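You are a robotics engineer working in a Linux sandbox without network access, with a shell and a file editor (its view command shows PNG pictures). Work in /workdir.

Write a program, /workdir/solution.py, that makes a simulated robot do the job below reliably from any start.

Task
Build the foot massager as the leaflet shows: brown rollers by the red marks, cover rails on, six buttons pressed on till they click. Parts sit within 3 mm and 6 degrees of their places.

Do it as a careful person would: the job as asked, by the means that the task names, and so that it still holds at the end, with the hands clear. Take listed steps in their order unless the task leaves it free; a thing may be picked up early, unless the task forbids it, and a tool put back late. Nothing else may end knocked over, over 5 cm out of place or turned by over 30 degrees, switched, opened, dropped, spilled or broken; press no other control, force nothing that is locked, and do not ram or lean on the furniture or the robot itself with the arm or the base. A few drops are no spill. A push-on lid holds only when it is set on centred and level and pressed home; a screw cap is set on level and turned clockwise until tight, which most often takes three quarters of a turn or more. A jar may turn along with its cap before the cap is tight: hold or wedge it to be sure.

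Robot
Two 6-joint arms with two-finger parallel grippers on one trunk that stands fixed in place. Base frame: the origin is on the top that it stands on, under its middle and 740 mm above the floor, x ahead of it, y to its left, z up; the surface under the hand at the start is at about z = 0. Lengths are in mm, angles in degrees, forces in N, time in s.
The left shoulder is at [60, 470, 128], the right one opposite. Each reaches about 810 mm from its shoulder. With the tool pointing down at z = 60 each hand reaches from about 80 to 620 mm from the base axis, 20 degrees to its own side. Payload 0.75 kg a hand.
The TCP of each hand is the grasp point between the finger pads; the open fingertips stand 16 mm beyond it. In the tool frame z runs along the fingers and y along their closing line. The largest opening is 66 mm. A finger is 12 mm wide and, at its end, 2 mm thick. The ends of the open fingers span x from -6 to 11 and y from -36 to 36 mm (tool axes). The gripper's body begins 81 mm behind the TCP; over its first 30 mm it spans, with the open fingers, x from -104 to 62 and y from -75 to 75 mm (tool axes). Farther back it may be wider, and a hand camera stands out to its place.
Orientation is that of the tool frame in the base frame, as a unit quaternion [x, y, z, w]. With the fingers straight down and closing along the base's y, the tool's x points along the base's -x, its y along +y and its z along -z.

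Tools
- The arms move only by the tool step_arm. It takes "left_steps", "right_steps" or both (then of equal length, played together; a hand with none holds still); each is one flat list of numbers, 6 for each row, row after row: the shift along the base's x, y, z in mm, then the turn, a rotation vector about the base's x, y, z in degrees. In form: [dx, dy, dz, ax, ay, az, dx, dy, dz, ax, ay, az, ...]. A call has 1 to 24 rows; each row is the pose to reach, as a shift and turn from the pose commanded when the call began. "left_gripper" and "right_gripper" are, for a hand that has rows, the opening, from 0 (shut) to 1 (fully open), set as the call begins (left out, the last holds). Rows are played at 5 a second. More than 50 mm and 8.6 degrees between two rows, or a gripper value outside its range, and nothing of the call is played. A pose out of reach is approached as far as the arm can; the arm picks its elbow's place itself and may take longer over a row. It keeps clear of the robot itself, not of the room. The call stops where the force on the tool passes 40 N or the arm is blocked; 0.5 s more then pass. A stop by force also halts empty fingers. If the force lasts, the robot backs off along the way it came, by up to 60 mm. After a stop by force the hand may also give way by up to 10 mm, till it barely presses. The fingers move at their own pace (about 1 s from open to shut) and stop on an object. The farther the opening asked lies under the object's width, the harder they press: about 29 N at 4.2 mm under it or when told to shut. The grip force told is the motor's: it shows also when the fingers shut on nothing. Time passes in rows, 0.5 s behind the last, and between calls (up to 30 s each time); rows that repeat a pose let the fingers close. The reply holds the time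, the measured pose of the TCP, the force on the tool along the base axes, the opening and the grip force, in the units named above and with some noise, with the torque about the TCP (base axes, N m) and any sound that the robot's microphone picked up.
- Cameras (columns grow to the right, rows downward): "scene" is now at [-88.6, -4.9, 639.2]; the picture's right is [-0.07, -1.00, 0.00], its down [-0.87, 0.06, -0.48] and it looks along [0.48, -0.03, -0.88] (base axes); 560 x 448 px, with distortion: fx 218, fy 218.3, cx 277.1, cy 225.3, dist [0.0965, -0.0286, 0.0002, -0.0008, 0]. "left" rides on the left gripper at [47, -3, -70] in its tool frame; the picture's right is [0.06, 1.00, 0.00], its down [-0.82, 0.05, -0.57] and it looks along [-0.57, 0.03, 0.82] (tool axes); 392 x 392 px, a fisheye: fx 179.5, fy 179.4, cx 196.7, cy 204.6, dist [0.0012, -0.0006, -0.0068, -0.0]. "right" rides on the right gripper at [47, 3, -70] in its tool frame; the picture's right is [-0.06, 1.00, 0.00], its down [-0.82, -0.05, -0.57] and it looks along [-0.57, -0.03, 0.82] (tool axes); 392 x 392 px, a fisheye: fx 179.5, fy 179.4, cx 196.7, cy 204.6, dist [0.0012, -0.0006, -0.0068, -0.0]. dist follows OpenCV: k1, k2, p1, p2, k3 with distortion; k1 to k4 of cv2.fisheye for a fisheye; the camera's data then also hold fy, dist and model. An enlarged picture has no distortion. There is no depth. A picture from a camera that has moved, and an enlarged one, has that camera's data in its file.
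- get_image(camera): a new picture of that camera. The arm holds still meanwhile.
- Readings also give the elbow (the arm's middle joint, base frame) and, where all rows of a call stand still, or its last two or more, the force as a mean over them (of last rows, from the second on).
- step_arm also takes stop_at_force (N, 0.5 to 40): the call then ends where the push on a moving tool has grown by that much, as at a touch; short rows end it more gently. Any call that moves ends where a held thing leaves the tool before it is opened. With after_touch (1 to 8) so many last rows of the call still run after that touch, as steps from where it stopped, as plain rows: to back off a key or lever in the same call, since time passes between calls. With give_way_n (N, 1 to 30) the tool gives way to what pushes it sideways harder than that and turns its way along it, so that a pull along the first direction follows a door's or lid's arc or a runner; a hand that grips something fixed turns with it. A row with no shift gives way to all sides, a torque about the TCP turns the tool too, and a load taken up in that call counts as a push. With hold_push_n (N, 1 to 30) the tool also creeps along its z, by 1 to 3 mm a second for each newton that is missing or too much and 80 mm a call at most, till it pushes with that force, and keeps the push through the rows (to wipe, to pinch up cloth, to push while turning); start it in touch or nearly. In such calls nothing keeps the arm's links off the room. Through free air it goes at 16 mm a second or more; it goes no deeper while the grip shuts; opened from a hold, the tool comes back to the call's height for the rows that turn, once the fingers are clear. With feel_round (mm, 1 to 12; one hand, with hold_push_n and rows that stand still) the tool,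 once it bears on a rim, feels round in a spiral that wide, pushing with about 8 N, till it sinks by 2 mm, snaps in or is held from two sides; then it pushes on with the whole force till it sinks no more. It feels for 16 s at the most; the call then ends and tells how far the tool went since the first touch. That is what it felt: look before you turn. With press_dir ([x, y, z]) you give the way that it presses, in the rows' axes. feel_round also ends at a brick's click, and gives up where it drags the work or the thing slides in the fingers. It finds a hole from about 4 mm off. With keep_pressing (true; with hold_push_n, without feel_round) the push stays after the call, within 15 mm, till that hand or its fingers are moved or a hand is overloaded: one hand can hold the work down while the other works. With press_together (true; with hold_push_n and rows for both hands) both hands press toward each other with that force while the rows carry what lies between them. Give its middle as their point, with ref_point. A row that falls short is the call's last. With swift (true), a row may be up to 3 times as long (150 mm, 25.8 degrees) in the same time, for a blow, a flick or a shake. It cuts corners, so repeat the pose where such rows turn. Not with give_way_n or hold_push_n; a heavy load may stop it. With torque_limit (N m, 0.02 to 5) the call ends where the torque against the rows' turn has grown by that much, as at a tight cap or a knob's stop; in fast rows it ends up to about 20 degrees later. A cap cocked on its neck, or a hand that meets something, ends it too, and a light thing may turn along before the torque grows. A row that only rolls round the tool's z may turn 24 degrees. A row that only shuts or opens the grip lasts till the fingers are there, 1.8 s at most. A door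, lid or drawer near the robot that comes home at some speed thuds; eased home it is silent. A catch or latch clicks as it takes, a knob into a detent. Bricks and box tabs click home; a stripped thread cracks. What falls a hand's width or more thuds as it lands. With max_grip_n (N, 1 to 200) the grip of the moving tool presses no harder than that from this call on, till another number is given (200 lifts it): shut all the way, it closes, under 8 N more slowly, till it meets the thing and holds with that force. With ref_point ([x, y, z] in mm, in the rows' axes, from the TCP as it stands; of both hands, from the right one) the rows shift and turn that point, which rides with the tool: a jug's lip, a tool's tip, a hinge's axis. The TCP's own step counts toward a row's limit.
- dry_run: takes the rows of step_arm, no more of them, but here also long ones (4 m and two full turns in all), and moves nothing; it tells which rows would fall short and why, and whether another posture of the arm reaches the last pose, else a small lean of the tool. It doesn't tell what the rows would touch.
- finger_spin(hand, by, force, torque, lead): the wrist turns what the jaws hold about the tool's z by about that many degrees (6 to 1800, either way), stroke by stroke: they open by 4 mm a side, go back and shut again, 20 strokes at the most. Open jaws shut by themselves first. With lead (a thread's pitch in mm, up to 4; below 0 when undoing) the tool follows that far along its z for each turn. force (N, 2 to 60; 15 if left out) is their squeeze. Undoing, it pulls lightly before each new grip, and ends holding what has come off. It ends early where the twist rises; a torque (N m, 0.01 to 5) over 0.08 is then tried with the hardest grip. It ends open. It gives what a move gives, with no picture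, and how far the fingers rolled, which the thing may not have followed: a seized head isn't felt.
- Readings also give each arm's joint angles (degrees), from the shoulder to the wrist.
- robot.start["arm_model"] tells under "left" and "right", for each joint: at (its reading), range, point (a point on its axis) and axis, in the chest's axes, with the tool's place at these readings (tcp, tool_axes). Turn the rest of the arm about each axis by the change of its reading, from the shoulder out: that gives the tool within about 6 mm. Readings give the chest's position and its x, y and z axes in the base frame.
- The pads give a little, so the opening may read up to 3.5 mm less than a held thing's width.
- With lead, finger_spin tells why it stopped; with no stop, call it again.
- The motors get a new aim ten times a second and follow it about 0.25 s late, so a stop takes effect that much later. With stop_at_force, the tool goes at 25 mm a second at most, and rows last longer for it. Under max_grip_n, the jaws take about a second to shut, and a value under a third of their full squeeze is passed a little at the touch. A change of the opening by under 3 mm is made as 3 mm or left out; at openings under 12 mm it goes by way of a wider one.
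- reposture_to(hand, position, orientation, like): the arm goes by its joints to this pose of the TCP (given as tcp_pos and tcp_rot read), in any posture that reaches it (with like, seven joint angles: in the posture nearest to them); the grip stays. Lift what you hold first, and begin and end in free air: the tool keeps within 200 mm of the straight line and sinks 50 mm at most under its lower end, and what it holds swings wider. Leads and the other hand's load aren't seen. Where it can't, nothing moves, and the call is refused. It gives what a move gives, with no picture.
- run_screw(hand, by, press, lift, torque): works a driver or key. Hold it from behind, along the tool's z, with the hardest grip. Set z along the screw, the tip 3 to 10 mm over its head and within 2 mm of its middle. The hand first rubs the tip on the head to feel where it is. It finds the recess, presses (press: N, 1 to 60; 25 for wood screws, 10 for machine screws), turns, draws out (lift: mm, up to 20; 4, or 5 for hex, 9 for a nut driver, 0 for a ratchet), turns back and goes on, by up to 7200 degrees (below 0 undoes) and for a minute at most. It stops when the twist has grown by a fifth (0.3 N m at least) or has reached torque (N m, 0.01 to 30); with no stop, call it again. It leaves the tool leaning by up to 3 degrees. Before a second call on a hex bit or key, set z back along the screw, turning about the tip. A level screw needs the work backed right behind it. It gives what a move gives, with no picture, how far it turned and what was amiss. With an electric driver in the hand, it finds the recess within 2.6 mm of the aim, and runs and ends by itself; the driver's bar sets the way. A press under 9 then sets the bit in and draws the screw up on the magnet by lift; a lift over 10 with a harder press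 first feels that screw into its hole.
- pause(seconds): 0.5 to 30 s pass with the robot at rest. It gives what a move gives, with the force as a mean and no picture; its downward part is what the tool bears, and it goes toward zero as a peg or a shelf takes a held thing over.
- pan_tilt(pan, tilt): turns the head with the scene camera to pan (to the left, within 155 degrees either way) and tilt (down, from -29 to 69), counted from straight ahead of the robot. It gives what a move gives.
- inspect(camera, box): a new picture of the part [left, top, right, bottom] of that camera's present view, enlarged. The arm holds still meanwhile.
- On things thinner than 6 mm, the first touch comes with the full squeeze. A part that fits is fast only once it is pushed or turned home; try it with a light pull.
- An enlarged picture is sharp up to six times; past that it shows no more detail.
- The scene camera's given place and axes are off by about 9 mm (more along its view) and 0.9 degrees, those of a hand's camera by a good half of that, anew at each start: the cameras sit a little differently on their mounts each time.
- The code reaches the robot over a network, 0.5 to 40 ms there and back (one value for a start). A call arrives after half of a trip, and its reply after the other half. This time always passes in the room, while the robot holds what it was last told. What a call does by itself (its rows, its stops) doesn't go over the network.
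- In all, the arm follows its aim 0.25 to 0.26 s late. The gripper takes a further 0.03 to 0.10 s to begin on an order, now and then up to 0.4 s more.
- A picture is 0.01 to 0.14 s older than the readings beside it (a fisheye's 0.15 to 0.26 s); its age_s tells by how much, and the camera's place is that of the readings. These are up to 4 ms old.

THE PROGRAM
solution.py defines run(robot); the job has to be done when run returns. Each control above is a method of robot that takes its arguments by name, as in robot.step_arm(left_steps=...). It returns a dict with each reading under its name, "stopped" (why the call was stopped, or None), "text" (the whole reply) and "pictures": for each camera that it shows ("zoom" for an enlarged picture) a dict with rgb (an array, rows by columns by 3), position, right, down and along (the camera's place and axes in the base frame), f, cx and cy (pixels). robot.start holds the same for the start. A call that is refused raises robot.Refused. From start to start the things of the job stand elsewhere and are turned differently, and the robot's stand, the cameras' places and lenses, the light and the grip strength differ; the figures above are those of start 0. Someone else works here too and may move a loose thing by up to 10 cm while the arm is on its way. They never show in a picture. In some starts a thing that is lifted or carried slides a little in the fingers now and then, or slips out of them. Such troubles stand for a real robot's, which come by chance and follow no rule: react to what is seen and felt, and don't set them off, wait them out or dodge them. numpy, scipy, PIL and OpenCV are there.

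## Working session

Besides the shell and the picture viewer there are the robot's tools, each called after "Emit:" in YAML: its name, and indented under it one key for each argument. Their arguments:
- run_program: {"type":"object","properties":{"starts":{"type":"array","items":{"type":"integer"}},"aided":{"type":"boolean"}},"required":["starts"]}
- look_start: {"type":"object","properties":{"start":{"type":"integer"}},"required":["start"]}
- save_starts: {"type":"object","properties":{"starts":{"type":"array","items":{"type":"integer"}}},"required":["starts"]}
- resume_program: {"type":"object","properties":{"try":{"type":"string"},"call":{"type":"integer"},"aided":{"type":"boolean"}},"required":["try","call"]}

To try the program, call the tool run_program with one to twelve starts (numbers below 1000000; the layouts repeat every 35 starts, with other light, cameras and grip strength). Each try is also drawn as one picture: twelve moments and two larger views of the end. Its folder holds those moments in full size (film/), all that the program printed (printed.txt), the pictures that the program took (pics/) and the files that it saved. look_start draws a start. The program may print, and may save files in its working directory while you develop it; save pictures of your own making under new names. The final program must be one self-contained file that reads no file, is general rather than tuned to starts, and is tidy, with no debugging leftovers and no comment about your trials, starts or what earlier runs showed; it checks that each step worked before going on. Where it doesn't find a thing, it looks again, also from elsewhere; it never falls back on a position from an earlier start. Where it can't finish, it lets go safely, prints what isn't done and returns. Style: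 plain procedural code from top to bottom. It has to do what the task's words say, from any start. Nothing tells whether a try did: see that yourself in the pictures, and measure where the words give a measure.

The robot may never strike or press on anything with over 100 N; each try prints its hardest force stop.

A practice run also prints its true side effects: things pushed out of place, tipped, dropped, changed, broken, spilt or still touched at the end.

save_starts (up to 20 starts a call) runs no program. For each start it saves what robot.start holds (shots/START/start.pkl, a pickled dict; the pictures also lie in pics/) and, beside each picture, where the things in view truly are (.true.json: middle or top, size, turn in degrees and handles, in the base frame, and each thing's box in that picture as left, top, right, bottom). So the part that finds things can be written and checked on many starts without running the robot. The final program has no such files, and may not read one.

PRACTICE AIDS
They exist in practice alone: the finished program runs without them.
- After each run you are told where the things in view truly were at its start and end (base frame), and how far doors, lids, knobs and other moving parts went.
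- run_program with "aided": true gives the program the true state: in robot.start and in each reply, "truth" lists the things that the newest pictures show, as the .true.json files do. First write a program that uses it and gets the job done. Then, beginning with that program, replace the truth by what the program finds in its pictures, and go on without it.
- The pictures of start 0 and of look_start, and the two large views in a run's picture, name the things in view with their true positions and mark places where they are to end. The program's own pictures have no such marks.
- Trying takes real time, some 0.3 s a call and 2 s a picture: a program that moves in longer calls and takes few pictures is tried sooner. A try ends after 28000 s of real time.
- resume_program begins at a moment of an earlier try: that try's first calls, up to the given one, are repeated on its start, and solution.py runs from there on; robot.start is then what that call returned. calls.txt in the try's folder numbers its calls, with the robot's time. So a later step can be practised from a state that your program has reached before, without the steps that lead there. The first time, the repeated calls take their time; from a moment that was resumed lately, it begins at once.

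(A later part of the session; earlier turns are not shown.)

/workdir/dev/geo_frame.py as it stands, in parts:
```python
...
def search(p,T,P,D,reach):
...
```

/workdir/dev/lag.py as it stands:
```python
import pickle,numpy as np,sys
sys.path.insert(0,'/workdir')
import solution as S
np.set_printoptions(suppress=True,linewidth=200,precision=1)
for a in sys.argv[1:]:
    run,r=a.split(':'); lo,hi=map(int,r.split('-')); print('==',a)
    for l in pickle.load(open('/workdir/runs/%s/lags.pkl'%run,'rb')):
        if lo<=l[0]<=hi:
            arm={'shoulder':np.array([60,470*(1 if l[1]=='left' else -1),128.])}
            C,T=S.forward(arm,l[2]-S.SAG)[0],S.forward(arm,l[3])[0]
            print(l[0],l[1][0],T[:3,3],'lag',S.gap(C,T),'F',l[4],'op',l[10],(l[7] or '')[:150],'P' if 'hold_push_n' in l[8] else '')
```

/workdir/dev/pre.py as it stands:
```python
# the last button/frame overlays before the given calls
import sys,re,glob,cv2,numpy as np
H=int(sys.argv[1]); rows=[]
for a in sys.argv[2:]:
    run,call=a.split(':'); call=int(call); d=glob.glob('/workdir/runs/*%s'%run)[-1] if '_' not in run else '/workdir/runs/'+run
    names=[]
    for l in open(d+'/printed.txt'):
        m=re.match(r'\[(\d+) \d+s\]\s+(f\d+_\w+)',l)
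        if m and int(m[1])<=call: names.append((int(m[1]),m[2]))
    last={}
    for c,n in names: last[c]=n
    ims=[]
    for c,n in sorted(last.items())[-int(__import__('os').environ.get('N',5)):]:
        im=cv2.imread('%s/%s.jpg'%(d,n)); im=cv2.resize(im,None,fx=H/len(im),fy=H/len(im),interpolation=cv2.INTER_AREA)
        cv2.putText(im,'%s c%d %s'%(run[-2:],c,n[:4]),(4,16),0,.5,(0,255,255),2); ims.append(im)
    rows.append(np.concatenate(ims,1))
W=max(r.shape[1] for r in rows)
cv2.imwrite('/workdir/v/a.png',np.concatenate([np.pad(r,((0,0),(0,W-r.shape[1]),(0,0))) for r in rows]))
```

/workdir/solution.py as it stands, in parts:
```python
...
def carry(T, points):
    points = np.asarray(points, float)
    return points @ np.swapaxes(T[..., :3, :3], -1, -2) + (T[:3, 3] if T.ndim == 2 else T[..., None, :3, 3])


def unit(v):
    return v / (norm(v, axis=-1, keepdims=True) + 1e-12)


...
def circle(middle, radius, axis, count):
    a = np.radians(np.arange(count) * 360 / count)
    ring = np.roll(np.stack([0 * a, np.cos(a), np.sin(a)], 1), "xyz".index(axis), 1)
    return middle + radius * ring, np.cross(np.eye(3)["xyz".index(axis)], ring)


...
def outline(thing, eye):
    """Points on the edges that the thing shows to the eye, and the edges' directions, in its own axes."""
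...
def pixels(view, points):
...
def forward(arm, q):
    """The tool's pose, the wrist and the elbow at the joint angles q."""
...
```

View /workdir/v/a.png

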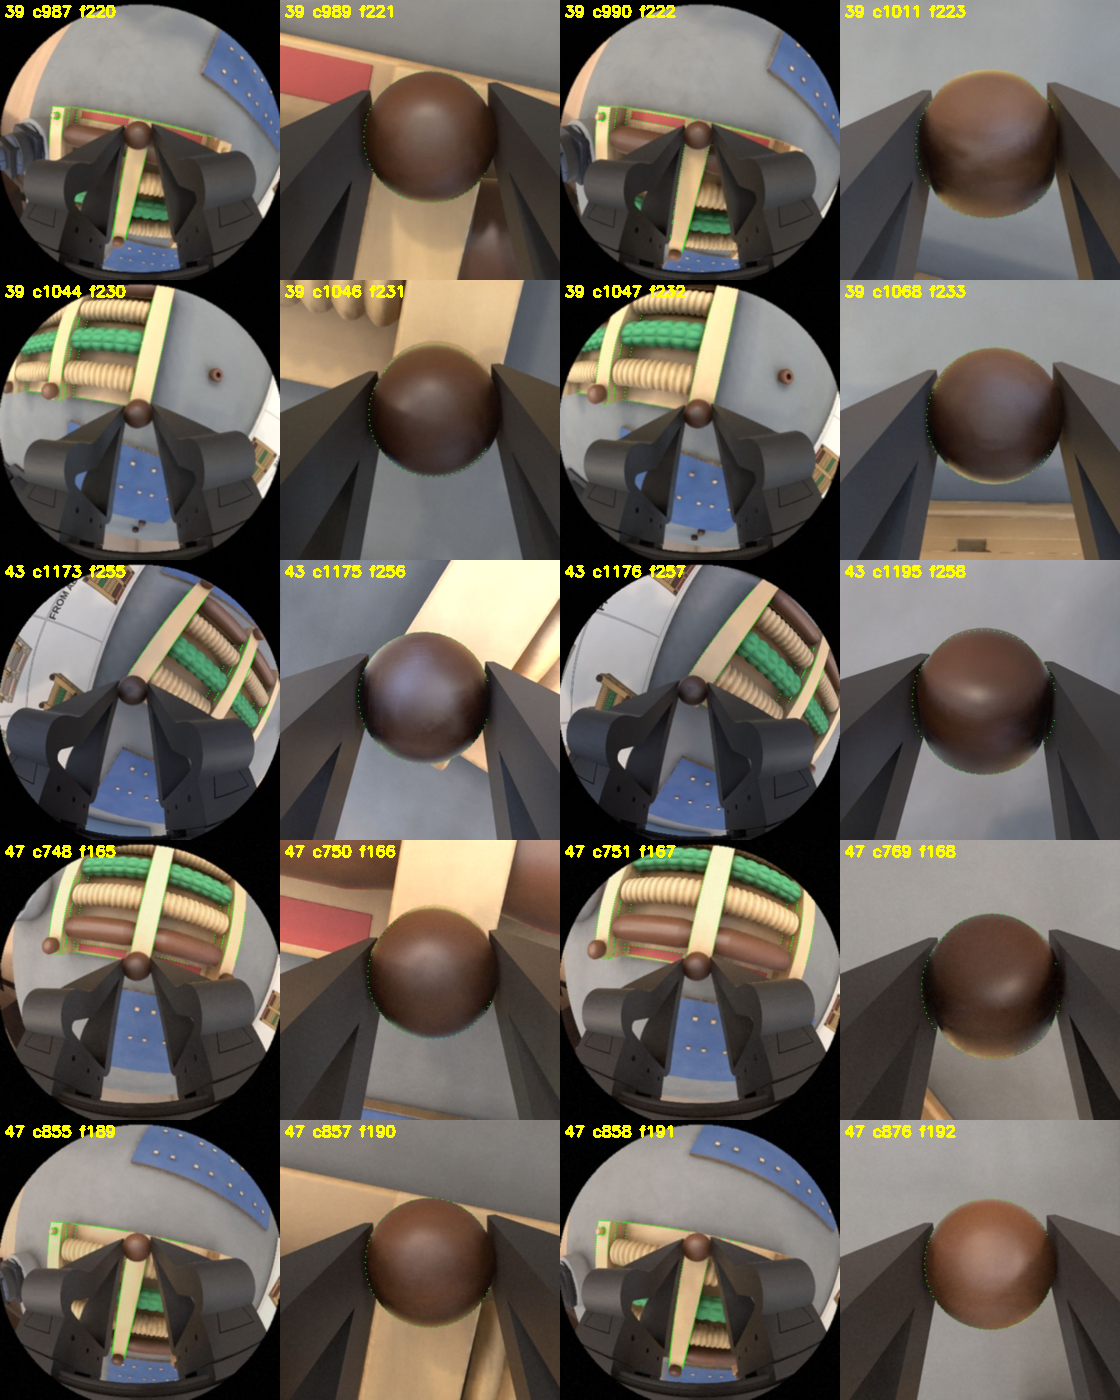

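```bash
cd /workdir; python3 dev/lag.py 021_start61:833-838 021_start61:846-849 021_start61:1050-1054; N=5 python3 dev/pre.py 280 021_start61:836 021_start61:911 021_start61:983 021_start61:1058 021_start67:627; sed 's/  */ /g; s/\[ /[/g' runs/021_start61/printed.txt | awk -F'[][ ]' -v lo=810 -v hi=1060 '{n=$2+0; if (n>=lo && n<=hi) print}' | grep -v "f[0-9]*_button\|settle" | cut -c1-110 | head -70
```

```text
== 021_start61:833-838
833 l [325.   10.7  73.5] lag [-0.3 -0.9  0.2  0.  -0.1 -0.1] F [-0.   1.   1.1] op 19.4  
834 l [323.6  11.8  73.4] lag [-0.1 -1.2  0.4 -0.1 -0.1 -0.2] F [-1.8  3.7 -0.5] op 19.4  
835 l [324.1  10.4  73.8] lag [-0.1 -1.5  0.7 -0.2 -0.1 -0.1] F [-1.   2.9 -0.2] op 19.4  
836 l [324.5   9.6  71.5] lag [-0.5 -0.7  3.   1.1  1.   2.4] F [ 0.1 -0.2  9.5] op 19.4  P
837 l [327.4  13.3  72.1] lag [-3.9 -6.  15.1 -1.3 -1.  -2.4] F [-0.2 -0.1  0.1] op 19.4  
838 l [327.4  15.2  74.3] lag [-4.3 -6.7 11.2 -1.2 -1.  -2.4] F [-3.2  5.8 -0.7] op 19.4  
== 021_start61:846-849
846 l [323.5  11.6  71.7] lag [-4.8 -4.  10.4 -0.9 -0.6 -2.4] F [ 0.5 -2.8  2.9] op 19.4  
847 l [323.7  10.6  72.6] lag [-5.2 -7.7 13.8 -1.6 -1.2 -2.5] F [-1.9  4.2 -0.1] op 19.4  
848 l [324.4   9.4  71.3] lag [-5.9 -6.5 15.1  0.2  0.2 -1.5] F [ 0.3 -0.4  9.5] op 19.4  P
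849 l [324.   13.4  71.5] lag [-0.5 -6.3 15.3 -1.6 -1.1 -0.8] F [ 0.2 -0.9 -0.2] op 19.4  
== 021_start61:1050-1054
1051 l [323.2  13.9  76.1] lag [ 1.8  0.5 -8.5  0.6  0.6 -0.3] F [-1.1  0.7  2.1] op 19.4  
1052 l [324.1  12.8  75.1] lag [ 1.2  1.  -8.5  0.5  0.8  0.2] F [ 0.5 -1.2  1.9] op 19.4  
1053 l [324.6  15.2  62.8] lag [ 0.7 -1.4  3.8  1.7  1.8 -0. ] F [ 0.2 -0.6  9.5] op 19.4 stopped in row 2 (left hand): it sank and bears again, or is held from two sides; the commanded pose is now the measured one P
1054 l [324.6  15.2  62.8] lag [0. 0. 0. 0. 0. 0.] F [ 0.   0.9 -2.9] op 19.4  
[810 1270s] sits True
[810 1270s] fit_on -> True
[810 1270s] TAKE button (70.5 160.5 9.0|0 0)
[824 1297s] held True (4.5 0.1 8.2|0 157) open 19.4
[824 1297s] take -> ('left', 'direct', 'cost 2.0', 'tilt 22', 'open', 19.4)
[827 1305s] held True (4.5 0.1 8.2|0 157) open 19.4
[828 1305s] f195_frame (240.7 25.9 0.5|-106 90) moved [0.74 1.49 0.37 0.03 -0.64 0.08] agr 0.82 sh 0.90
[830 1307s] held True (4.5 0.1 8.2|0 157) open 19.4
[831 1307s] f197_frame (240.7 25.9 0.4|-106 90) moved [-0.06 0.01 -0.09 -0.08 -0.08 -0.01] agr 0.83 sh 0.90
[836 1331s] press False [0.09 -1.69 8.56] [0.05 -0.19 9.52]
[839 1334s] held True (4.5 0.1 8.2|0 157) open 19.4
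[840 1334s] f199_frame (240.5 26.0 0.3|-106 90) moved [-0.16 0.11 -0.15 0.07 0.14 -0.01] agr 0.82 sh 0.88
[848 1362s] press False [0.12 -1.75 8.83] [0.31 -0.43 9.47]
[851 1365s] held True (4.5 0.1 8.2|0 157) open 19.4
[852 1365s] f201_frame (240.5 25.9 0.5|-106 90) moved [0.04 -0.1 0.24 -0.03 -0.05 -0. ] agr 0.82 sh 0.88
[860 1394s] press False [-0.83 -1.18 8.65] [0.3 -0.66 9.11]
[863 1397s] held True (4.5 0.1 8.2|0 157) open 19.4
[864 1397s] f203_frame (240.6 25.9 0.2|-106 90) moved [0.07 -0.02 -0.3 -0.01 -0.1 0.01] agr 0.83 sh 0.90
[873 1427s] press False [0.43 -0.27 8.75] [0.46 -0.9 9.13]
[874 1429s] fit_on -> False
[878 1436s] held True (4.5 0.1 8.2|0 157) open 19.4
[882 1443s] lower [0.08 -0.24 -0.03 -1.53 0.01 0.16] [0.08 -2.39 5.88]
[885 1448s] set_down -> True (90.1 199.8 9.0|0 0)
[885 1448s] TAKE button (90.1 199.8 9.0|0 0)
[899 1478s] held True (4.7 -0.0 7.8|0 157) open 19.7
[899 1478s] take -> ('left', 'direct', 'cost 2.0', 'tilt 22', 'open', 19.7)
[902 1485s] held True (4.7 -0.0 7.8|0 157) open 19.7
[903 1485s] f210_frame (241.0 25.8 -0.1|-106 90) moved [0.35 -0.1 -0.32 -0.23 -0.26 0.04] agr 0.82 sh 0.97
[905 1487s] held True (4.7 -0.0 7.8|0 157) open 19.7
[906 1487s] f212_frame (240.7 25.9 -0.0|-106 90) moved [-0.29 0.15 0.07 0.13 0.13 -0.03] agr 0.82 sh 0.90
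[911 1510s] press False [-0.25 -0.71 9.22] [0.33 -0.39 9.57]
[914 1513s] held True (4.7 -0.0 7.8|0 157) open 19.4
[915 1513s] f214_frame (240.4 26.3 0.3|-106 90) moved [-0.28 0.35 0.32 0.11 0.1 0.09] agr 0.83 sh 0.90
[924 1543s] press False [0.77 -1.86 8.77] [0.45 -1.11 9.17]
[927 1546s] held True (4.7 -0.0 7.8|0 157) open 19.4
[928 1546s] f216_frame (240.3 26.2 0.2|-106 90) moved [-0.04 -0.09 -0.11 -0.13 0.01 0.01] agr 0.82 sh 0.93
[932 1569s] press False [0.28 -1.77 8.9 ] [0.73 -0.85 9.49]
[935 1572s] held True (4.7 -0.0 7.8|0 157) open 19.4
[936 1572s] f218_frame (240.4 26.4 0.1|-106 90) moved [0.1 0.21 -0.08 0.11 0.1 0.01] agr 0.82 sh 0.90
[945 1602s] press False [-0.14 0.01 9.25] [0.43 -1.04 9.14]
[946 1604s] fit_on -> False
[950 1611s] held True (5.5 -0.0 8.1|0 157) open 19.4
[956 1620s] lower [0.66 -0.92 0.89 -2.23 -0.18 -0.41] [1.98 -4.32 11.08]
[959 1626s] set_down -> True (110.6 219.9 9.0|0 0)
[959 1626s] TAKE button (110.6 219.9 9.0|0 0)
[973 1655s] held True (5.0 0.0 7.9|0 157) open 19.4
[973 1655s] take -> ('left', 'direct', 'cost 2.0', 'tilt 21', 'open', 19.4)
[976 1662s] held True (5.0 0.0 7.9|0 157) open 19.4
[977 1662s] f225_frame (240.3 27.2 0.1|-105 90) moved [-0.19 0.82 -0.03 0.04 -0.16 0.41] agr 0.81 sh 0.93
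[979 1665s] held True (5.0 0.0 7.9|0 157) open 19.4
[980 1665s] f227_frame (239.9 27.3 0.1|-105 90) moved [-0.36 0.11 0.05 -0.1 0.08 -0.04] agr 0.81 sh 0.92
[983 1686s] press False [0.02 -2.22 9.18] [0.15 -0.15 9.53]
[986 1689s] held True (5.0 0.0 7.9|0 157) open 19.4
[987 1689s] f229_frame (240.0 27.3 0.4|-105 90) moved [0.07 -0.08 0.31 0.06 0.07 0.04] agr 0.82 sh 0.90
[994 1716s] press False [-0.43 -3.27 9.23] [0.12 -0.14 9.21]
[997 1720s] held True (5.0 0.0 7.9|0 157) open 19.4
[998 1720s] f231_frame (240.1 27.3 0.0|-105 90) moved [0.1 0.04 -0.39 -0.14 -0.36 0.06] agr 0.81 sh 0.91
[1006 1748s] press False [0.85 -2.17 8.56] [0.21 -0.26 9.37]
[1009 1751s] held True (5.0 0.0 7.9|0 157) open 19.4
[1010 1751s] f233_frame (240.0 27.3 -0.0|-105 90) moved [-0.08 0.02 -0.05 0.09 0.24 -0.06] agr 0.82 sh 0.94
[1019 1781s] press False [-0.68 -0.91 8.91] [0.78 -0.66 9.49]
[1020 1783s] fit_on -> False
[1024 1790s] held True (5.0 0.0 7.9|0 157) open 19.4
[1027 1796s] lower [0.64 0.69 0.5 -1.22 0.12 0.42] [-0.02 -0.25 1.59]
[1030 1801s] set_down -> True (110.6 220.7 9.0|0 0)
[1030 1801s] TAKE button (110.6 220.7 9.0|0 0)
[1043 1829s] held True (4.4 0.0 7.9|0 157) open 19.4
[1043 1829s] take -> ('left', 'direct', 'cost 2.0', 'tilt 22', 'open', 19.4)
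[1046 1836s] held True (4.4 0.0 7.9|0 157) open 19.4
[1047 1836s] f240_frame (240.3 27.1 0.0|-105 90) moved [0.34 -0.26 0.01 -0.1 -0.23 -0.03] agr 0.80 sh 0.95
```

View /workdir/v/a.png

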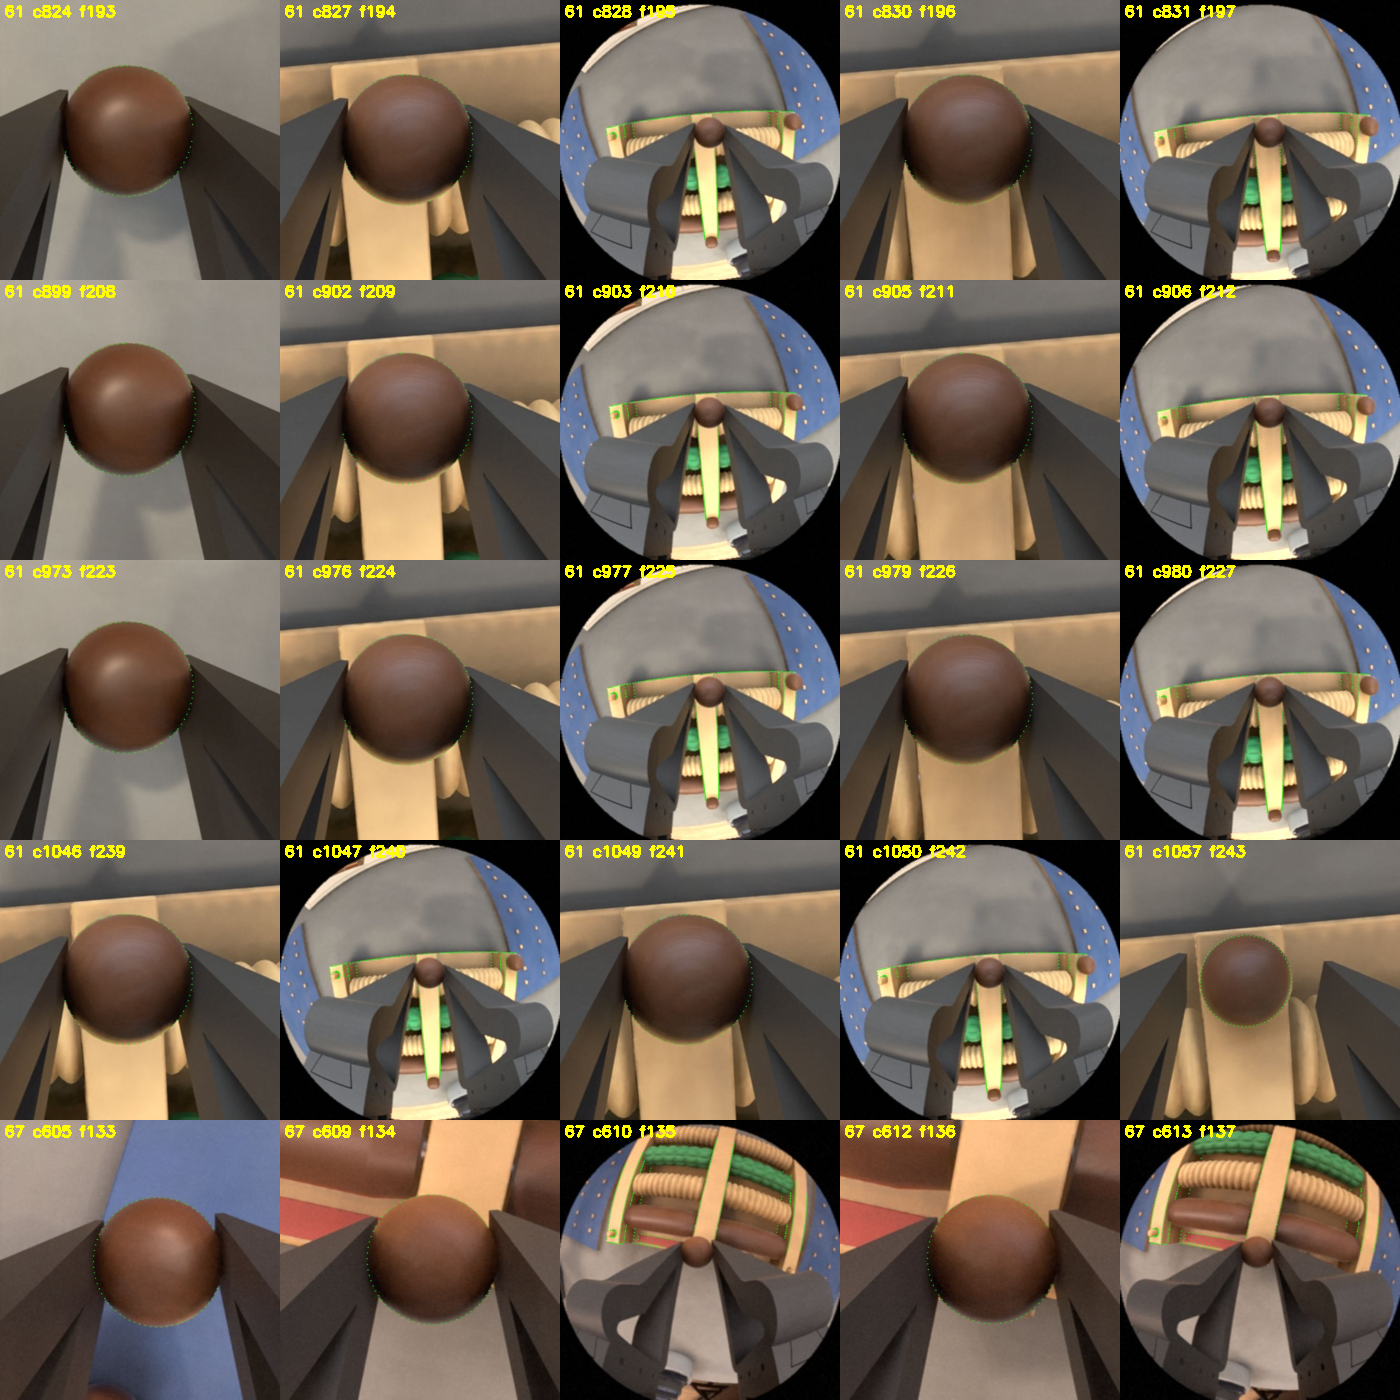

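```bash
cd /workdir; cat > dev/presses.py <<'E'
import re,sys,numpy as np
for run in sys.argv[1:]:
    first=None
    for l in open('/workdir/runs/%s/printed.txt'%run):
        m=re.search(r'held True \(([-\d.]+) ([-\d.]+) ([-\d.]+)\|(\S+) (\d+)\) open ([\d.]+)',l)
        if m: held=[float(x) for x in m.groups()]
        m=re.search(r'settle \w+ \[(.*)\]',l)
        if m: st=np.array(m[1].split(),float)
        m=re.search(r'\[(\d+) (\d+)s\]\s+press (\w+) \[(.*?)\] \[(.*?)\]',l)
        if m:
            t=np.radians(180-held[4]); low=(14.2-held[2])*np.cos(t)+(8.63-held[0])*np.sin(t)
            print(run[-2:],m[1],m[3],'x %.1f depth %.1f tilt %.0f tip below centre %.1f'%(held[0],held[2],180-held[4],low),'open',held[5],'end',np.array(m[4].split(),float).round(1),'F',np.array(m[5].split(),float).round(0))
E
python3 dev/presses.py 021_start39 021_start43 021_start47 021_start54 021_start61 021_start67 | grep -v "^61 .* False"
```

```text
39 906 True x 3.4 depth 8.6 tilt 22 tip below centre 7.2 open 19.8 end [-1.5  0.3 -1.2] F [ 0. -0.  6.]
39 938 True x 3.3 depth 8.2 tilt 23 tip below centre 7.6 open 20.0 end [-0.8 -1.1  0.4] F [0. 1. 7.]
39 1004 False x 3.0 depth 7.6 tilt 22 tip below centre 8.2 open 19.8 end [-3.7 16.1 -3. ] F [-0.  2.  9.]
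39 1061 False x 2.7 depth 9.4 tilt 15 tip below centre 6.2 open 19.6 end [ 1.7  0.9 -2.2] F [ -6. -13.  27.]
39 1157 True x 2.9 depth 8.1 tilt 22 tip below centre 7.8 open 19.8 end [-0.3 -1.7 -0.5] F [-0.  1. 10.]
39 1214 True x 2.7 depth 8.2 tilt 23 tip below centre 7.8 open 19.8 end [ 2.  -0.5  0.9] F [ 1. -1.  6.]
39 1270 True x 5.2 depth 9.4 tilt 22 tip below centre 5.7 open 19.8 end [0.2 1.6 0.3] F [ 0. -2. 10.]
39 1329 True x 3.5 depth 10.6 tilt 23 tip below centre 5.3 open 19.8 end [ 1.   0.6 -2.2] F [ 0. -0. 10.]
43 834 True x 3.1 depth 7.7 tilt 22 tip below centre 8.1 open 19.9 end [ 1.  -0.2 -0. ] F [-0. -1.  6.]
43 893 True x 4.1 depth 7.9 tilt 23 tip below centre 7.6 open 19.9 end [ 0.3  0.5 -2.2] F [1. 1. 6.]
43 923 True x 2.8 depth 7.1 tilt 22 tip below centre 8.8 open 19.8 end [ 1.  -0.3  1.2] F [-1. -2.  6.]
43 951 True x 2.8 depth 9.1 tilt 22 tip below centre 6.9 open 19.8 end [ 1.2 -0.5 -0.6] F [ 1. -1.  7.]
43 1074 True x 4.7 depth 7.6 tilt 23 tip below centre 7.6 open 19.8 end [-0.4  0.9  0.6] F [-1.  2.  7.]
43 1189 False x 3.9 depth 7.9 tilt 23 tip below centre 7.6 open 19.9 end [  8.1 -12.   -0.1] F [-2.  2. 14.]
43 1231 True x 3.5 depth 9.0 tilt 23 tip below centre 6.8 open 19.6 end [-0.3  2.5 -0.8] F [ 3. -2.  9.]
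47 700 True x 3.6 depth 8.1 tilt 15 tip below centre 7.2 open 19.6 end [ 4.3  0.2 -4.5] F [-1.  0. 10.]
47 727 True x 3.0 depth 7.4 tilt 15 tip below centre 8.0 open 19.6 end [ 0.7 -1.4 -0.2] F [-2. -3.  8.]
47 763 False x 3.9 depth 6.8 tilt 15 tip below centre 8.4 open 19.6 end [-0.2  5.8  0.3] F [ -6. -13.  26.]
47 831 True x 3.1 depth 7.1 tilt 15 tip below centre 8.3 open 20.0 end [ 1.2 -0.1 -0.2] F [-1. -4. 10.]
47 871 False x 3.1 depth 6.9 tilt 23 tip below centre 8.9 open 20.0 end [ 0.5  1.  -0.3] F [ -3. -15.  19.]
47 992 False x 4.2 depth 8.2 tilt 23 tip below centre 7.3 open 20.0 end [-2.9  0.8  5.2] F [ 1. -1. 10.]
47 999 False x 4.2 depth 8.2 tilt 23 tip below centre 7.3 open 19.6 end [-1.8  0.8  5. ] F [-1.  2. 12.]
47 1011 False x 4.2 depth 8.2 tilt 23 tip below centre 7.3 open 19.6 end [-0.2 -2.2  3.7] F [-2. 10. 26.]
47 1044 True x 4.4 depth 7.8 tilt 22 tip below centre 7.5 open 19.6 end [0.6 0.3 7.7] F [ 0. -2.  9.]
47 1150 True x 3.3 depth 9.0 tilt 15 tip below centre 6.4 open 19.6 end [ 0.  -1.8 -2.3] F [1. 4. 9.]
47 1184 True x 4.6 depth 8.1 tilt 15 tip below centre 6.9 open 19.6 end [ 0.5 -1.1  0.7] F [0. 0. 6.]
54 575 True x 2.4 depth 11.5 tilt 22 tip below centre 4.8 open 19.7 end [0.3 0.4 0.5] F [-1. -1.  6.]
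54 604 True x 4.2 depth 12.5 tilt 15 tip below centre 2.8 open 19.7 end [1.2 0.9 0.2] F [ 0. -0.  6.]
54 633 True x 3.0 depth 11.1 tilt 15 tip below centre 4.5 open 19.7 end [0.6 0.7 0.1] F [0. 1. 7.]
54 666 True x 3.0 depth 11.9 tilt 22 tip below centre 4.2 open 19.7 end [ 1.4  2.3 -0.3] F [1. 0. 6.]
54 728 True x 4.1 depth 8.5 tilt 22 tip below centre 7.0 open 19.7 end [-0.4  1.6  0.4] F [-3.  2.  9.]
54 966 False x 2.6 depth 10.6 tilt 15 tip below centre 5.0 open 19.4 end [ 6.7 -2.3  2. ] F [ 3. -2. 19.]
54 1007 True x 3.0 depth 10.1 tilt 15 tip below centre 5.4 open 19.4 end [-0.8  2.  -3.8] F [ 2. -2.  9.]
61 584 True x 3.5 depth 7.4 tilt 22 tip below centre 8.2 open 19.4 end [1.  0.6 0.4] F [1. 0. 6.]
61 611 True x 3.3 depth 7.5 tilt 23 tip below centre 8.2 open 19.7 end [ 1.1 -0.4  0.1] F [ 0. -1.  6.]
61 700 True x 3.5 depth 7.6 tilt 22 tip below centre 8.0 open 19.7 end [0.9 0.4 0.8] F [ 1. -0.  6.]
61 806 True x 4.0 depth 8.1 tilt 23 tip below centre 7.4 open 19.4 end [-0.1  0.8 -0.5] F [-1.  0.  7.]
61 1053 True x 4.4 depth 7.9 tilt 23 tip below centre 7.5 open 19.4 end [0.3 1.7 0.6] F [ 0. -1. 10.]
61 1187 True x 5.2 depth 7.8 tilt 23 tip below centre 7.2 open 19.7 end [-0.2  1.6 -0.3] F [ 1. -2.  9.]
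67 627 False x 3.1 depth 7.0 tilt 22 tip below centre 8.7 open 19.5 end [-0.8  0.2  0.7] F [ -7. -12.  21.]
67 681 True x 3.0 depth 7.8 tilt 22 tip below centre 8.0 open 19.5 end [0.1 0.4 0.3] F [ -4. -12.  19.]
67 752 True x 4.0 depth 6.7 tilt 15 tip below centre 8.4 open 19.9 end [-1.5 -0.9  0.9] F [ 1.  1. 10.]
67 778 True x 2.8 depth 7.9 tilt 22 tip below centre 8.0 open 19.5 end [ 0.1 -1.3  0.1] F [ 0. -1.  6.]
67 808 True x 2.9 depth 7.3 tilt 23 tip below centre 8.6 open 19.5 end [ 0.2 -1.1  1.6] F [1. 3. 8.]
67 946 False x 1.8 depth 9.8 tilt 15 tip below centre 6.0 open 19.5 end [ 2.9 -2.4 -1.7] F [-12.   8.  25.]
67 994 False x 3.3 depth 8.7 tilt 22 tip below centre 7.1 open 19.5 end [ 0.4 -2.2  0.8] F [-14.  10.  25.]
67 1029 True x 3.9 depth 9.7 tilt 23 tip below centre 6.0 open 19.5 end [ 0.3 -2.3  0.1] F [-2.  1.  9.]
67 1097 True x 2.9 depth 9.5 tilt 23 tip below centre 6.6 open 19.5 end [-1.2 -2.7  0.9] F [ 0.  0. 10.]
```

```bash
cd /workdir; cat > dev/presses.py <<'E'
import re,sys,pickle,numpy as np
sys.path.insert(0,'/workdir')
import solution as S
np.set_printoptions(suppress=True,linewidth=200,precision=1,formatter={'float':lambda x:'%5.1f'%x})
R=[]
for run in sys.argv[1:]:
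    L={l[0]:l for l in pickle.load(open('/workdir/runs/%s/lags.pkl'%run,'rb'))}
    for l in open('/workdir/runs/%s/printed.txt'%run):
        m=re.search(r'\[(\d+) (\d+)s\]\s+settle \w+ \[(.*)\]',l)
        if m: st=np.array(m[3].split(),float); t0=int(m[2]); c0=int(m[1])
        m=re.search(r'\[(\d+) (\d+)s\]\s+press (\w+) \[(.*?)\] \[(.*?)\]',l)
        if m:
            k=L[c0]; arm={'shoulder':np.array([60,470*(1 if k[1]=='left' else -1),128.])}
            T=S.forward(arm,k[3])[0]; ey=S.unit(T[:3,1]*[1,1,0]); ex=np.cross(ey,-S.UP); B=np.array([ex,ey,S.UP])
            e=np.array(m[4].split(),float)
            print(run[-2:],'%4s'%m[1],m[3][0],k[1][0],'start',B@st[:3],'end',B@e,'%2ds'%(int(m[2])-t0),'q',k[3])
E
python3 dev/presses.py 021_start39 021_start43 021_start47 021_start54 021_start61 021_start67 | grep " T "
```

```text
39  906 T r start [  0.7  -0.2   1.1] end [ -0.1   1.5  -1.2]  3s q [ 85.2  21.6  92.3   2.3  85.6   3.3]
39  938 T r start [ -0.4  -0.0   0.1] end [  0.4   1.3   0.4]  2s q [ 80.0  25.0  87.4 -16.0  81.5 -42.0]
39 1157 T r start [  0.3   0.6  -0.2] end [ -0.3   1.7  -0.5]  8s q [ 69.3  21.8  92.6 -24.6  58.5 -98.2]
39 1214 T r start [ -0.5   0.4   0.8] end [ -1.4   1.6   0.9]  3s q [ 76.1  34.0  71.9  15.9  55.0 130.3]
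39 1270 T l start [  0.3   0.0  -0.2] end [  1.6  -0.5   0.3]  5s q [-68.1  24.1  89.1  16.1  81.0  45.0]
39 1329 T l start [ -0.0  -0.5  -1.3] end [ -0.6   1.0  -2.2] 14s q [-81.4  23.0  90.8 -18.6  81.9 -48.0]
43  834 T r start [  0.1   0.4   0.8] end [ -0.1   1.1  -0.0]  2s q [ 40.5  25.2  86.9  14.1  51.7 128.5]
43  893 T l start [ -0.1   0.1   1.1] end [ -0.3   0.5  -2.2]  3s q [-48.5  22.3  91.1 -15.1  82.7 -49.2]
43  923 T r start [ -0.5   0.1   1.5] end [ -0.3   1.0   1.2]  3s q [ 51.9  16.7 100.8  15.2  45.0 130.1]
43  951 T r start [ -0.6   0.1  -0.1] end [ -1.3  -0.2  -0.6]  3s q [ 61.3  27.7  82.7  18.0  76.2  69.9]
43 1074 T l start [ -0.1   0.8   0.3] end [ -0.9   0.4   0.6]  2s q [-41.9  20.3  95.2 -18.9  53.8 -118.4]
43 1231 T l start [ -0.4  -0.4  -0.3] end [ -2.5  -0.2  -0.8]  7s q [-38.6  36.9  66.9 -13.1  61.2 -136.3]
47  700 T r start [ -0.8   0.0   0.8] end [ -4.0  -1.6  -4.5] 12s q [ 75.1  18.7  95.4  10.4  77.8  48.4]
47  727 T r start [  0.3  -0.3   2.2] end [ -1.6   0.3  -0.2]  3s q [ 48.8  22.6  89.5  12.7  62.0 117.3]
47  831 T r start [ -0.3   0.1  -1.1] end [ -0.9   0.8  -0.2]  2s q [ 59.0  15.7 101.0  15.0  62.1  96.5]
47 1044 T l start [  0.2   0.4  -0.4] end [  0.1   0.7   7.7]  2s q [-80.5  26.0  87.7  -1.2  90.6  -8.8]
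47 1150 T r start [  0.3  -0.0  -1.4] end [ -1.8  -0.5  -2.3]  9s q [ 70.9  45.6  49.9   6.8  74.6 144.2]
47 1184 T l start [ -0.2   0.4  -0.2] end [  1.0  -0.7   0.7]  2s q [-46.5  19.1  95.2 -14.9  59.7 -117.4]
54  575 T r start [  0.5  -0.5  -1.0] end [  0.4   0.3   0.5]  2s q [ 38.3  25.5  87.1  19.3  55.3 122.2]
54  604 T r start [  0.1   0.3   1.8] end [  0.4   1.4   0.2]  2s q [ 50.3  19.2  94.8  13.1  60.2 114.4]
54  633 T r start [ -0.5  -0.4   1.2] end [ -0.6   0.6   0.1]  2s q [ 63.7  23.7  87.6  11.2  77.6  55.8]
54  666 T r start [ -0.3   0.1   1.5] end [  2.0   1.8  -0.3]  3s q [ 68.9  42.5  56.6  12.4  63.7 143.2]
54  728 T l start [ -0.2  -0.4  -0.3] end [  0.0  -1.6   0.4]  2s q [-60.2  21.3  93.1  18.0  59.6  95.6]
54 1007 T l start [  0.2  -0.1  -0.1] end [ -0.8  -2.0  -3.9] 10s q [-47.1  35.1  67.3   5.1  66.2 131.6]
61  584 T r start [ -0.5  -0.4  -0.0] end [ -1.0   0.6   0.4]  2s q [ 72.3  21.3  93.9  19.0  73.1  65.7]
61  611 T r start [ -0.3  -0.5   1.3] end [ -0.9   0.7   0.1]  2s q [ 75.2  26.9  84.4  16.5  54.2 126.9]
61  700 T r start [  0.7  -0.6  -0.1] end [ -0.7   0.6   0.8]  2s q [ 48.4  26.8  84.9  16.9  79.3  58.7]
61  806 T l start [  0.7  -0.0   1.1] end [  0.7  -0.5  -0.5]  2s q [-76.8  13.3 104.7  11.4  80.4  38.8]
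61 1053 T l start [  0.5   0.1   1.6] end [ -0.3  -1.7   0.6]  9s q [-64.8  27.7  82.5  15.6  55.3 128.6]
61 1187 T l start [ -0.0  -0.0  -0.1] end [ -0.4  -1.6  -0.3]  5s q [-56.8  16.3 101.0  18.8  50.9 118.5]
67  681 T r start [ -0.5  -0.3  -0.6] end [  0.4   0.2   0.3] 15s q [ 60.8  28.8  81.5  17.7  55.8 126.0]
67  752 T r start [  0.4   0.4  -0.1] end [ -1.6   0.7   0.9]  8s q [ 65.6  17.2  98.6 -16.2  57.8 -115.0]Traceback (most recent call last):
  File "/workdir/dev/presses.py", line 13, in <module>
    k=L[c0]; arm={'shoulder':np.array([60,470*(1 if k[1]=='left' else -1),128.])}
      ~^^^^
KeyError: 777
```

```bash
cd /workdir; cat > dev/sitsb.py <<'E'
import re,sys,pickle,numpy as np
sys.path.insert(0,'/workdir')
import solution as S
np.set_printoptions(suppress=True,linewidth=200,precision=1,formatter={'float':lambda x:'%5.1f'%x})
out={}
for run in sys.argv[1:]:
    rec,W=pickle.load(open('/workdir/runs/%s/log.pkl'%run,'rb'))
    for name,views,(rough,spread),others,res in rec:
        if rough['kind'] in('button','smooth','ribbed','green') and spread is not None and abs(spread[1]-2)<1e-6 and rough['pose'][2,3]>25 and any(o['kind']=='frame' for o in others) and len(views)==1:
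            T=[o for o in others if o['kind']=='fingers'][0]['pose']; cam=views[0]['pose']
            hand='r' if (np.linalg.inv(T)@cam)[1,3]>0 else 'l'
            ey=S.unit(T[:3,1]*[1,1,0]); ex=np.cross(ey,-S.UP); B=np.array([ex,ey,S.UP])
            e=B@(res['pose'][:3,3]-rough['pose'][:3,3])
            if rough['kind']=='button': print(run[-2:],name,hand,e,'cam y %.1f'%(np.linalg.inv(T)@cam)[1,3])
            out.setdefault((rough['kind']=='button',hand),[]).append(e)
for k,v in out.items(): print(k,len(v),np.median(v,0),np.std(v,0))
E
python3 dev/sitsb.py 021_start39 021_start43 021_start47 021_start54 021_start61 021_start67
```

```text
(False, 'l') 17 [ -0.2   0.4   0.1] [  0.8   0.7   0.6]
(False, 'r') 34 [ -0.1   0.2   0.3] [  0.9   0.7   0.7]
```

```bash
cd /workdir; sed -i 's/abs(spread\[1\]-2)<1e-6/abs(max(spread[:3])-2)<0.3/' dev/sitsb.py; python3 dev/sitsb.py 021_start39 021_start43 021_start47 021_start54 021_start61 021_start67; grep -B1 "sits" runs/021_start61/printed.txt | grep button | cut -c1-120
```

```text
39 f200_button r [ -1.0   1.1  -1.4] cam y 5.3
39 f209_button r [ -0.4  -0.2  -0.3] cam y 5.3
39 f252_button r [ -1.1   0.1  -0.5] cam y 5.3
39 f266_button r [ -0.1   0.4   0.0] cam y 5.3
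39 f280_button l [ -0.2   0.3  -0.1] cam y -4.1
39 f294_button l [ -0.3   0.6  -0.6] cam y -4.1
43 f177_button r [ -0.6   0.3  -0.3] cam y 4.7
43 f191_button r [ -0.5   0.3  -1.6] cam y 2.7
43 f200_button r [ -0.2   0.5   0.1] cam y 4.7
43 f209_button r [ -0.9  -0.4  -0.8] cam y 4.7
43 f234_button r [  0.3   0.4  -0.2] cam y 2.7
43 f268_button r [ -1.6   0.2  -0.9] cam y 2.7
47 f150_button r [ -3.3  -1.0  -2.0] cam y 5.3
47 f159_button r [ -0.4   0.6  -0.4] cam y 5.3
47 f183_button r [ -0.6   1.3  -0.9] cam y 5.3
47 f228_button r [ -0.1  -0.1   0.5] cam y 0.2
47 f252_button r [ -0.3   0.1  -1.3] cam y 5.3
47 f261_button r [ -0.8   0.6  -0.9] cam y 0.2
54 f131_button r [ -0.1  -0.1  -0.2] cam y 10.1
54 f140_button r [ -0.5   0.8  -1.1] cam y 10.1
54 f149_button r [ -1.0   0.4  -0.9] cam y 10.1
54 f158_button r [  0.9   1.5  -0.8] cam y 10.1
54 f172_button l [ -0.5   0.8  -1.7] cam y -3.5
54 f232_button l [ -1.0  -0.3  -1.4] cam y -3.5
61 f137_button r [ -0.8   1.0  -0.7] cam y 7.1
61 f146_button r [ -0.3   0.4  -0.7] cam y 7.1
61 f165_button r [ -0.4   0.9  -0.0] cam y 7.1
61 f189_button l [ -0.5  -0.2  -1.1] cam y -8.6
61 f243_button l [ -1.1   0.3  -1.3] cam y -8.6
61 f275_button l [ -1.4   0.3  -1.5] cam y -8.6
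67 f147_button r [ -0.2  -0.1  -0.1] cam y 6.0
67 f165_button r [ -1.0  -0.0  -0.8] cam y 6.0
67 f174_button r [ -0.0   0.5  -0.6] cam y 6.0
67 f183_button r [ -0.1   0.6  -0.2] cam y 6.0
67 f226_button l [ -1.0   0.7  -0.5] cam y -4.0
67 f243_button l [ -2.0   1.2  -1.4] cam y -4.0
(False, 'l') 17 [ -0.2   0.4   0.1] [  0.8   0.7   0.6]
(False, 'r') 34 [ -0.1   0.2   0.3] [  0.9   0.7   0.7]
(True, 'r') 27 [ -0.4   0.4  -0.7] [  0.7   0.5   0.6]
(True, 'l') 9 [ -1.0   0.3  -1.3] [  0.5   0.5   0.5]
[588 847s]    f137_button (122.4 -56.5 56.2|-179 0) moved [ 0.8   1.02 -0.7  -0.   -0.   -0.  ] agr 1.27
[615 892s]    f146_button (152.3 49.7 56.2|-158 0) moved [ 0.44 -0.06 -0.73 -0.   -0.    0.  ] agr 1.23
[704 1049s]    f165_button (301.6 -106.7 56.1|-128 0) moved [ 0.68  0.78 -0.03 -0.    0.   -0.  ] agr 1.26
[810 1270s]    f189_button (181.2 156.3 56.9|-9 1) moved [-0.41 -0.35 -1.09  0.   -0.   -0.  ] agr 1.07
[1057 1856s]    f243_button (329.1 3.0 54.6|-0 0) moved [-1.07  0.17 -1.32 -0.   -0.    0.  ] agr 1.17
[1191 2112s]    f275_button (357.4 110.3 55.1|-55 0) moved [-1.4  -0.07 -1.47 -0.    0.   -0.  ] agr 1.14
```

```bash
cd /workdir; cat > dev/zo.py <<'E'
import sys,pickle,numpy as np,cv2
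sys.path.insert(0,'/workdir')
import solution as S
ims=[]
for a in sys.argv[1:]:
    run,n=a.split(':'); rec,W=pickle.load(open('/workdir/runs/%s/log.pkl'%run,'rb'))
    name,views,(rough,spread),others,res=[r for r in rec if r[0].startswith('f%03d'%int(n))][0]
    v=views[0]; im=(255*(v['rgb'][:,:,::-1]/255.)**0.55).astype(np.uint8); k=520/len(im); im=cv2.resize(im,None,fx=k,fy=k,interpolation=cv2.INTER_CUBIC)
    for t,c in [(res,(0,255,0))]+[(o,(0,0,255)) for o in others if o['kind']=='fingers']:
        P,D=S.outline(t,v['pose'][:3,3])
        for u,w in S.pixels(v,S.carry(t['pose'],P))[::3]: cv2.circle(im,(int(((u+.5)*k-.5)*16),int(((w+.5)*k-.5)*16)),14,c,-1,cv2.LINE_AA,4)
    cv2.putText(im,a,(4,16),0,.5,(0,255,255),2); ims.append(im[:520,:520]); print(a,res['pose'][:3,3],v['rgb'].shape,v['f'],v['cx'],v['cy'])
ims=[np.pad(i,((0,520-i.shape[0]),(0,520-i.shape[1]),(0,0))) for i in ims]
ims+=[0*ims[0]]*(-len(ims)%3)
cv2.imwrite('/workdir/v/a.png',np.concatenate([np.concatenate(ims[i:i+3],1) for i in range(0,len(ims),3)]))
E
python3 dev/zo.py 021_start39:228 021_start47:163 021_start67:133 021_start61:193 021_start43:253 021_start61:194
```

```text
021_start39:228 [4.44 1.46 6.74] (392, 392, 3) 782.0 244.6 258.4
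021_start47:163 [3.9  0.79 6.81] (392, 392, 3) 783.0 242.8 308.6
021_start67:133 [3.05 0.73 6.98] (392, 392, 3) 703.9 240.8 277.0
021_start61:193 [4.54 0.05 8.18] (392, 392, 3) 740.5 123.3 262.6
021_start43:253 [3.95 0.37 7.91] (392, 392, 3) 758.6 248.4 277.6
021_start61:194 [ 4.65 -0.02  7.74] (392, 392, 3) 737.6 123.4 273.9
```

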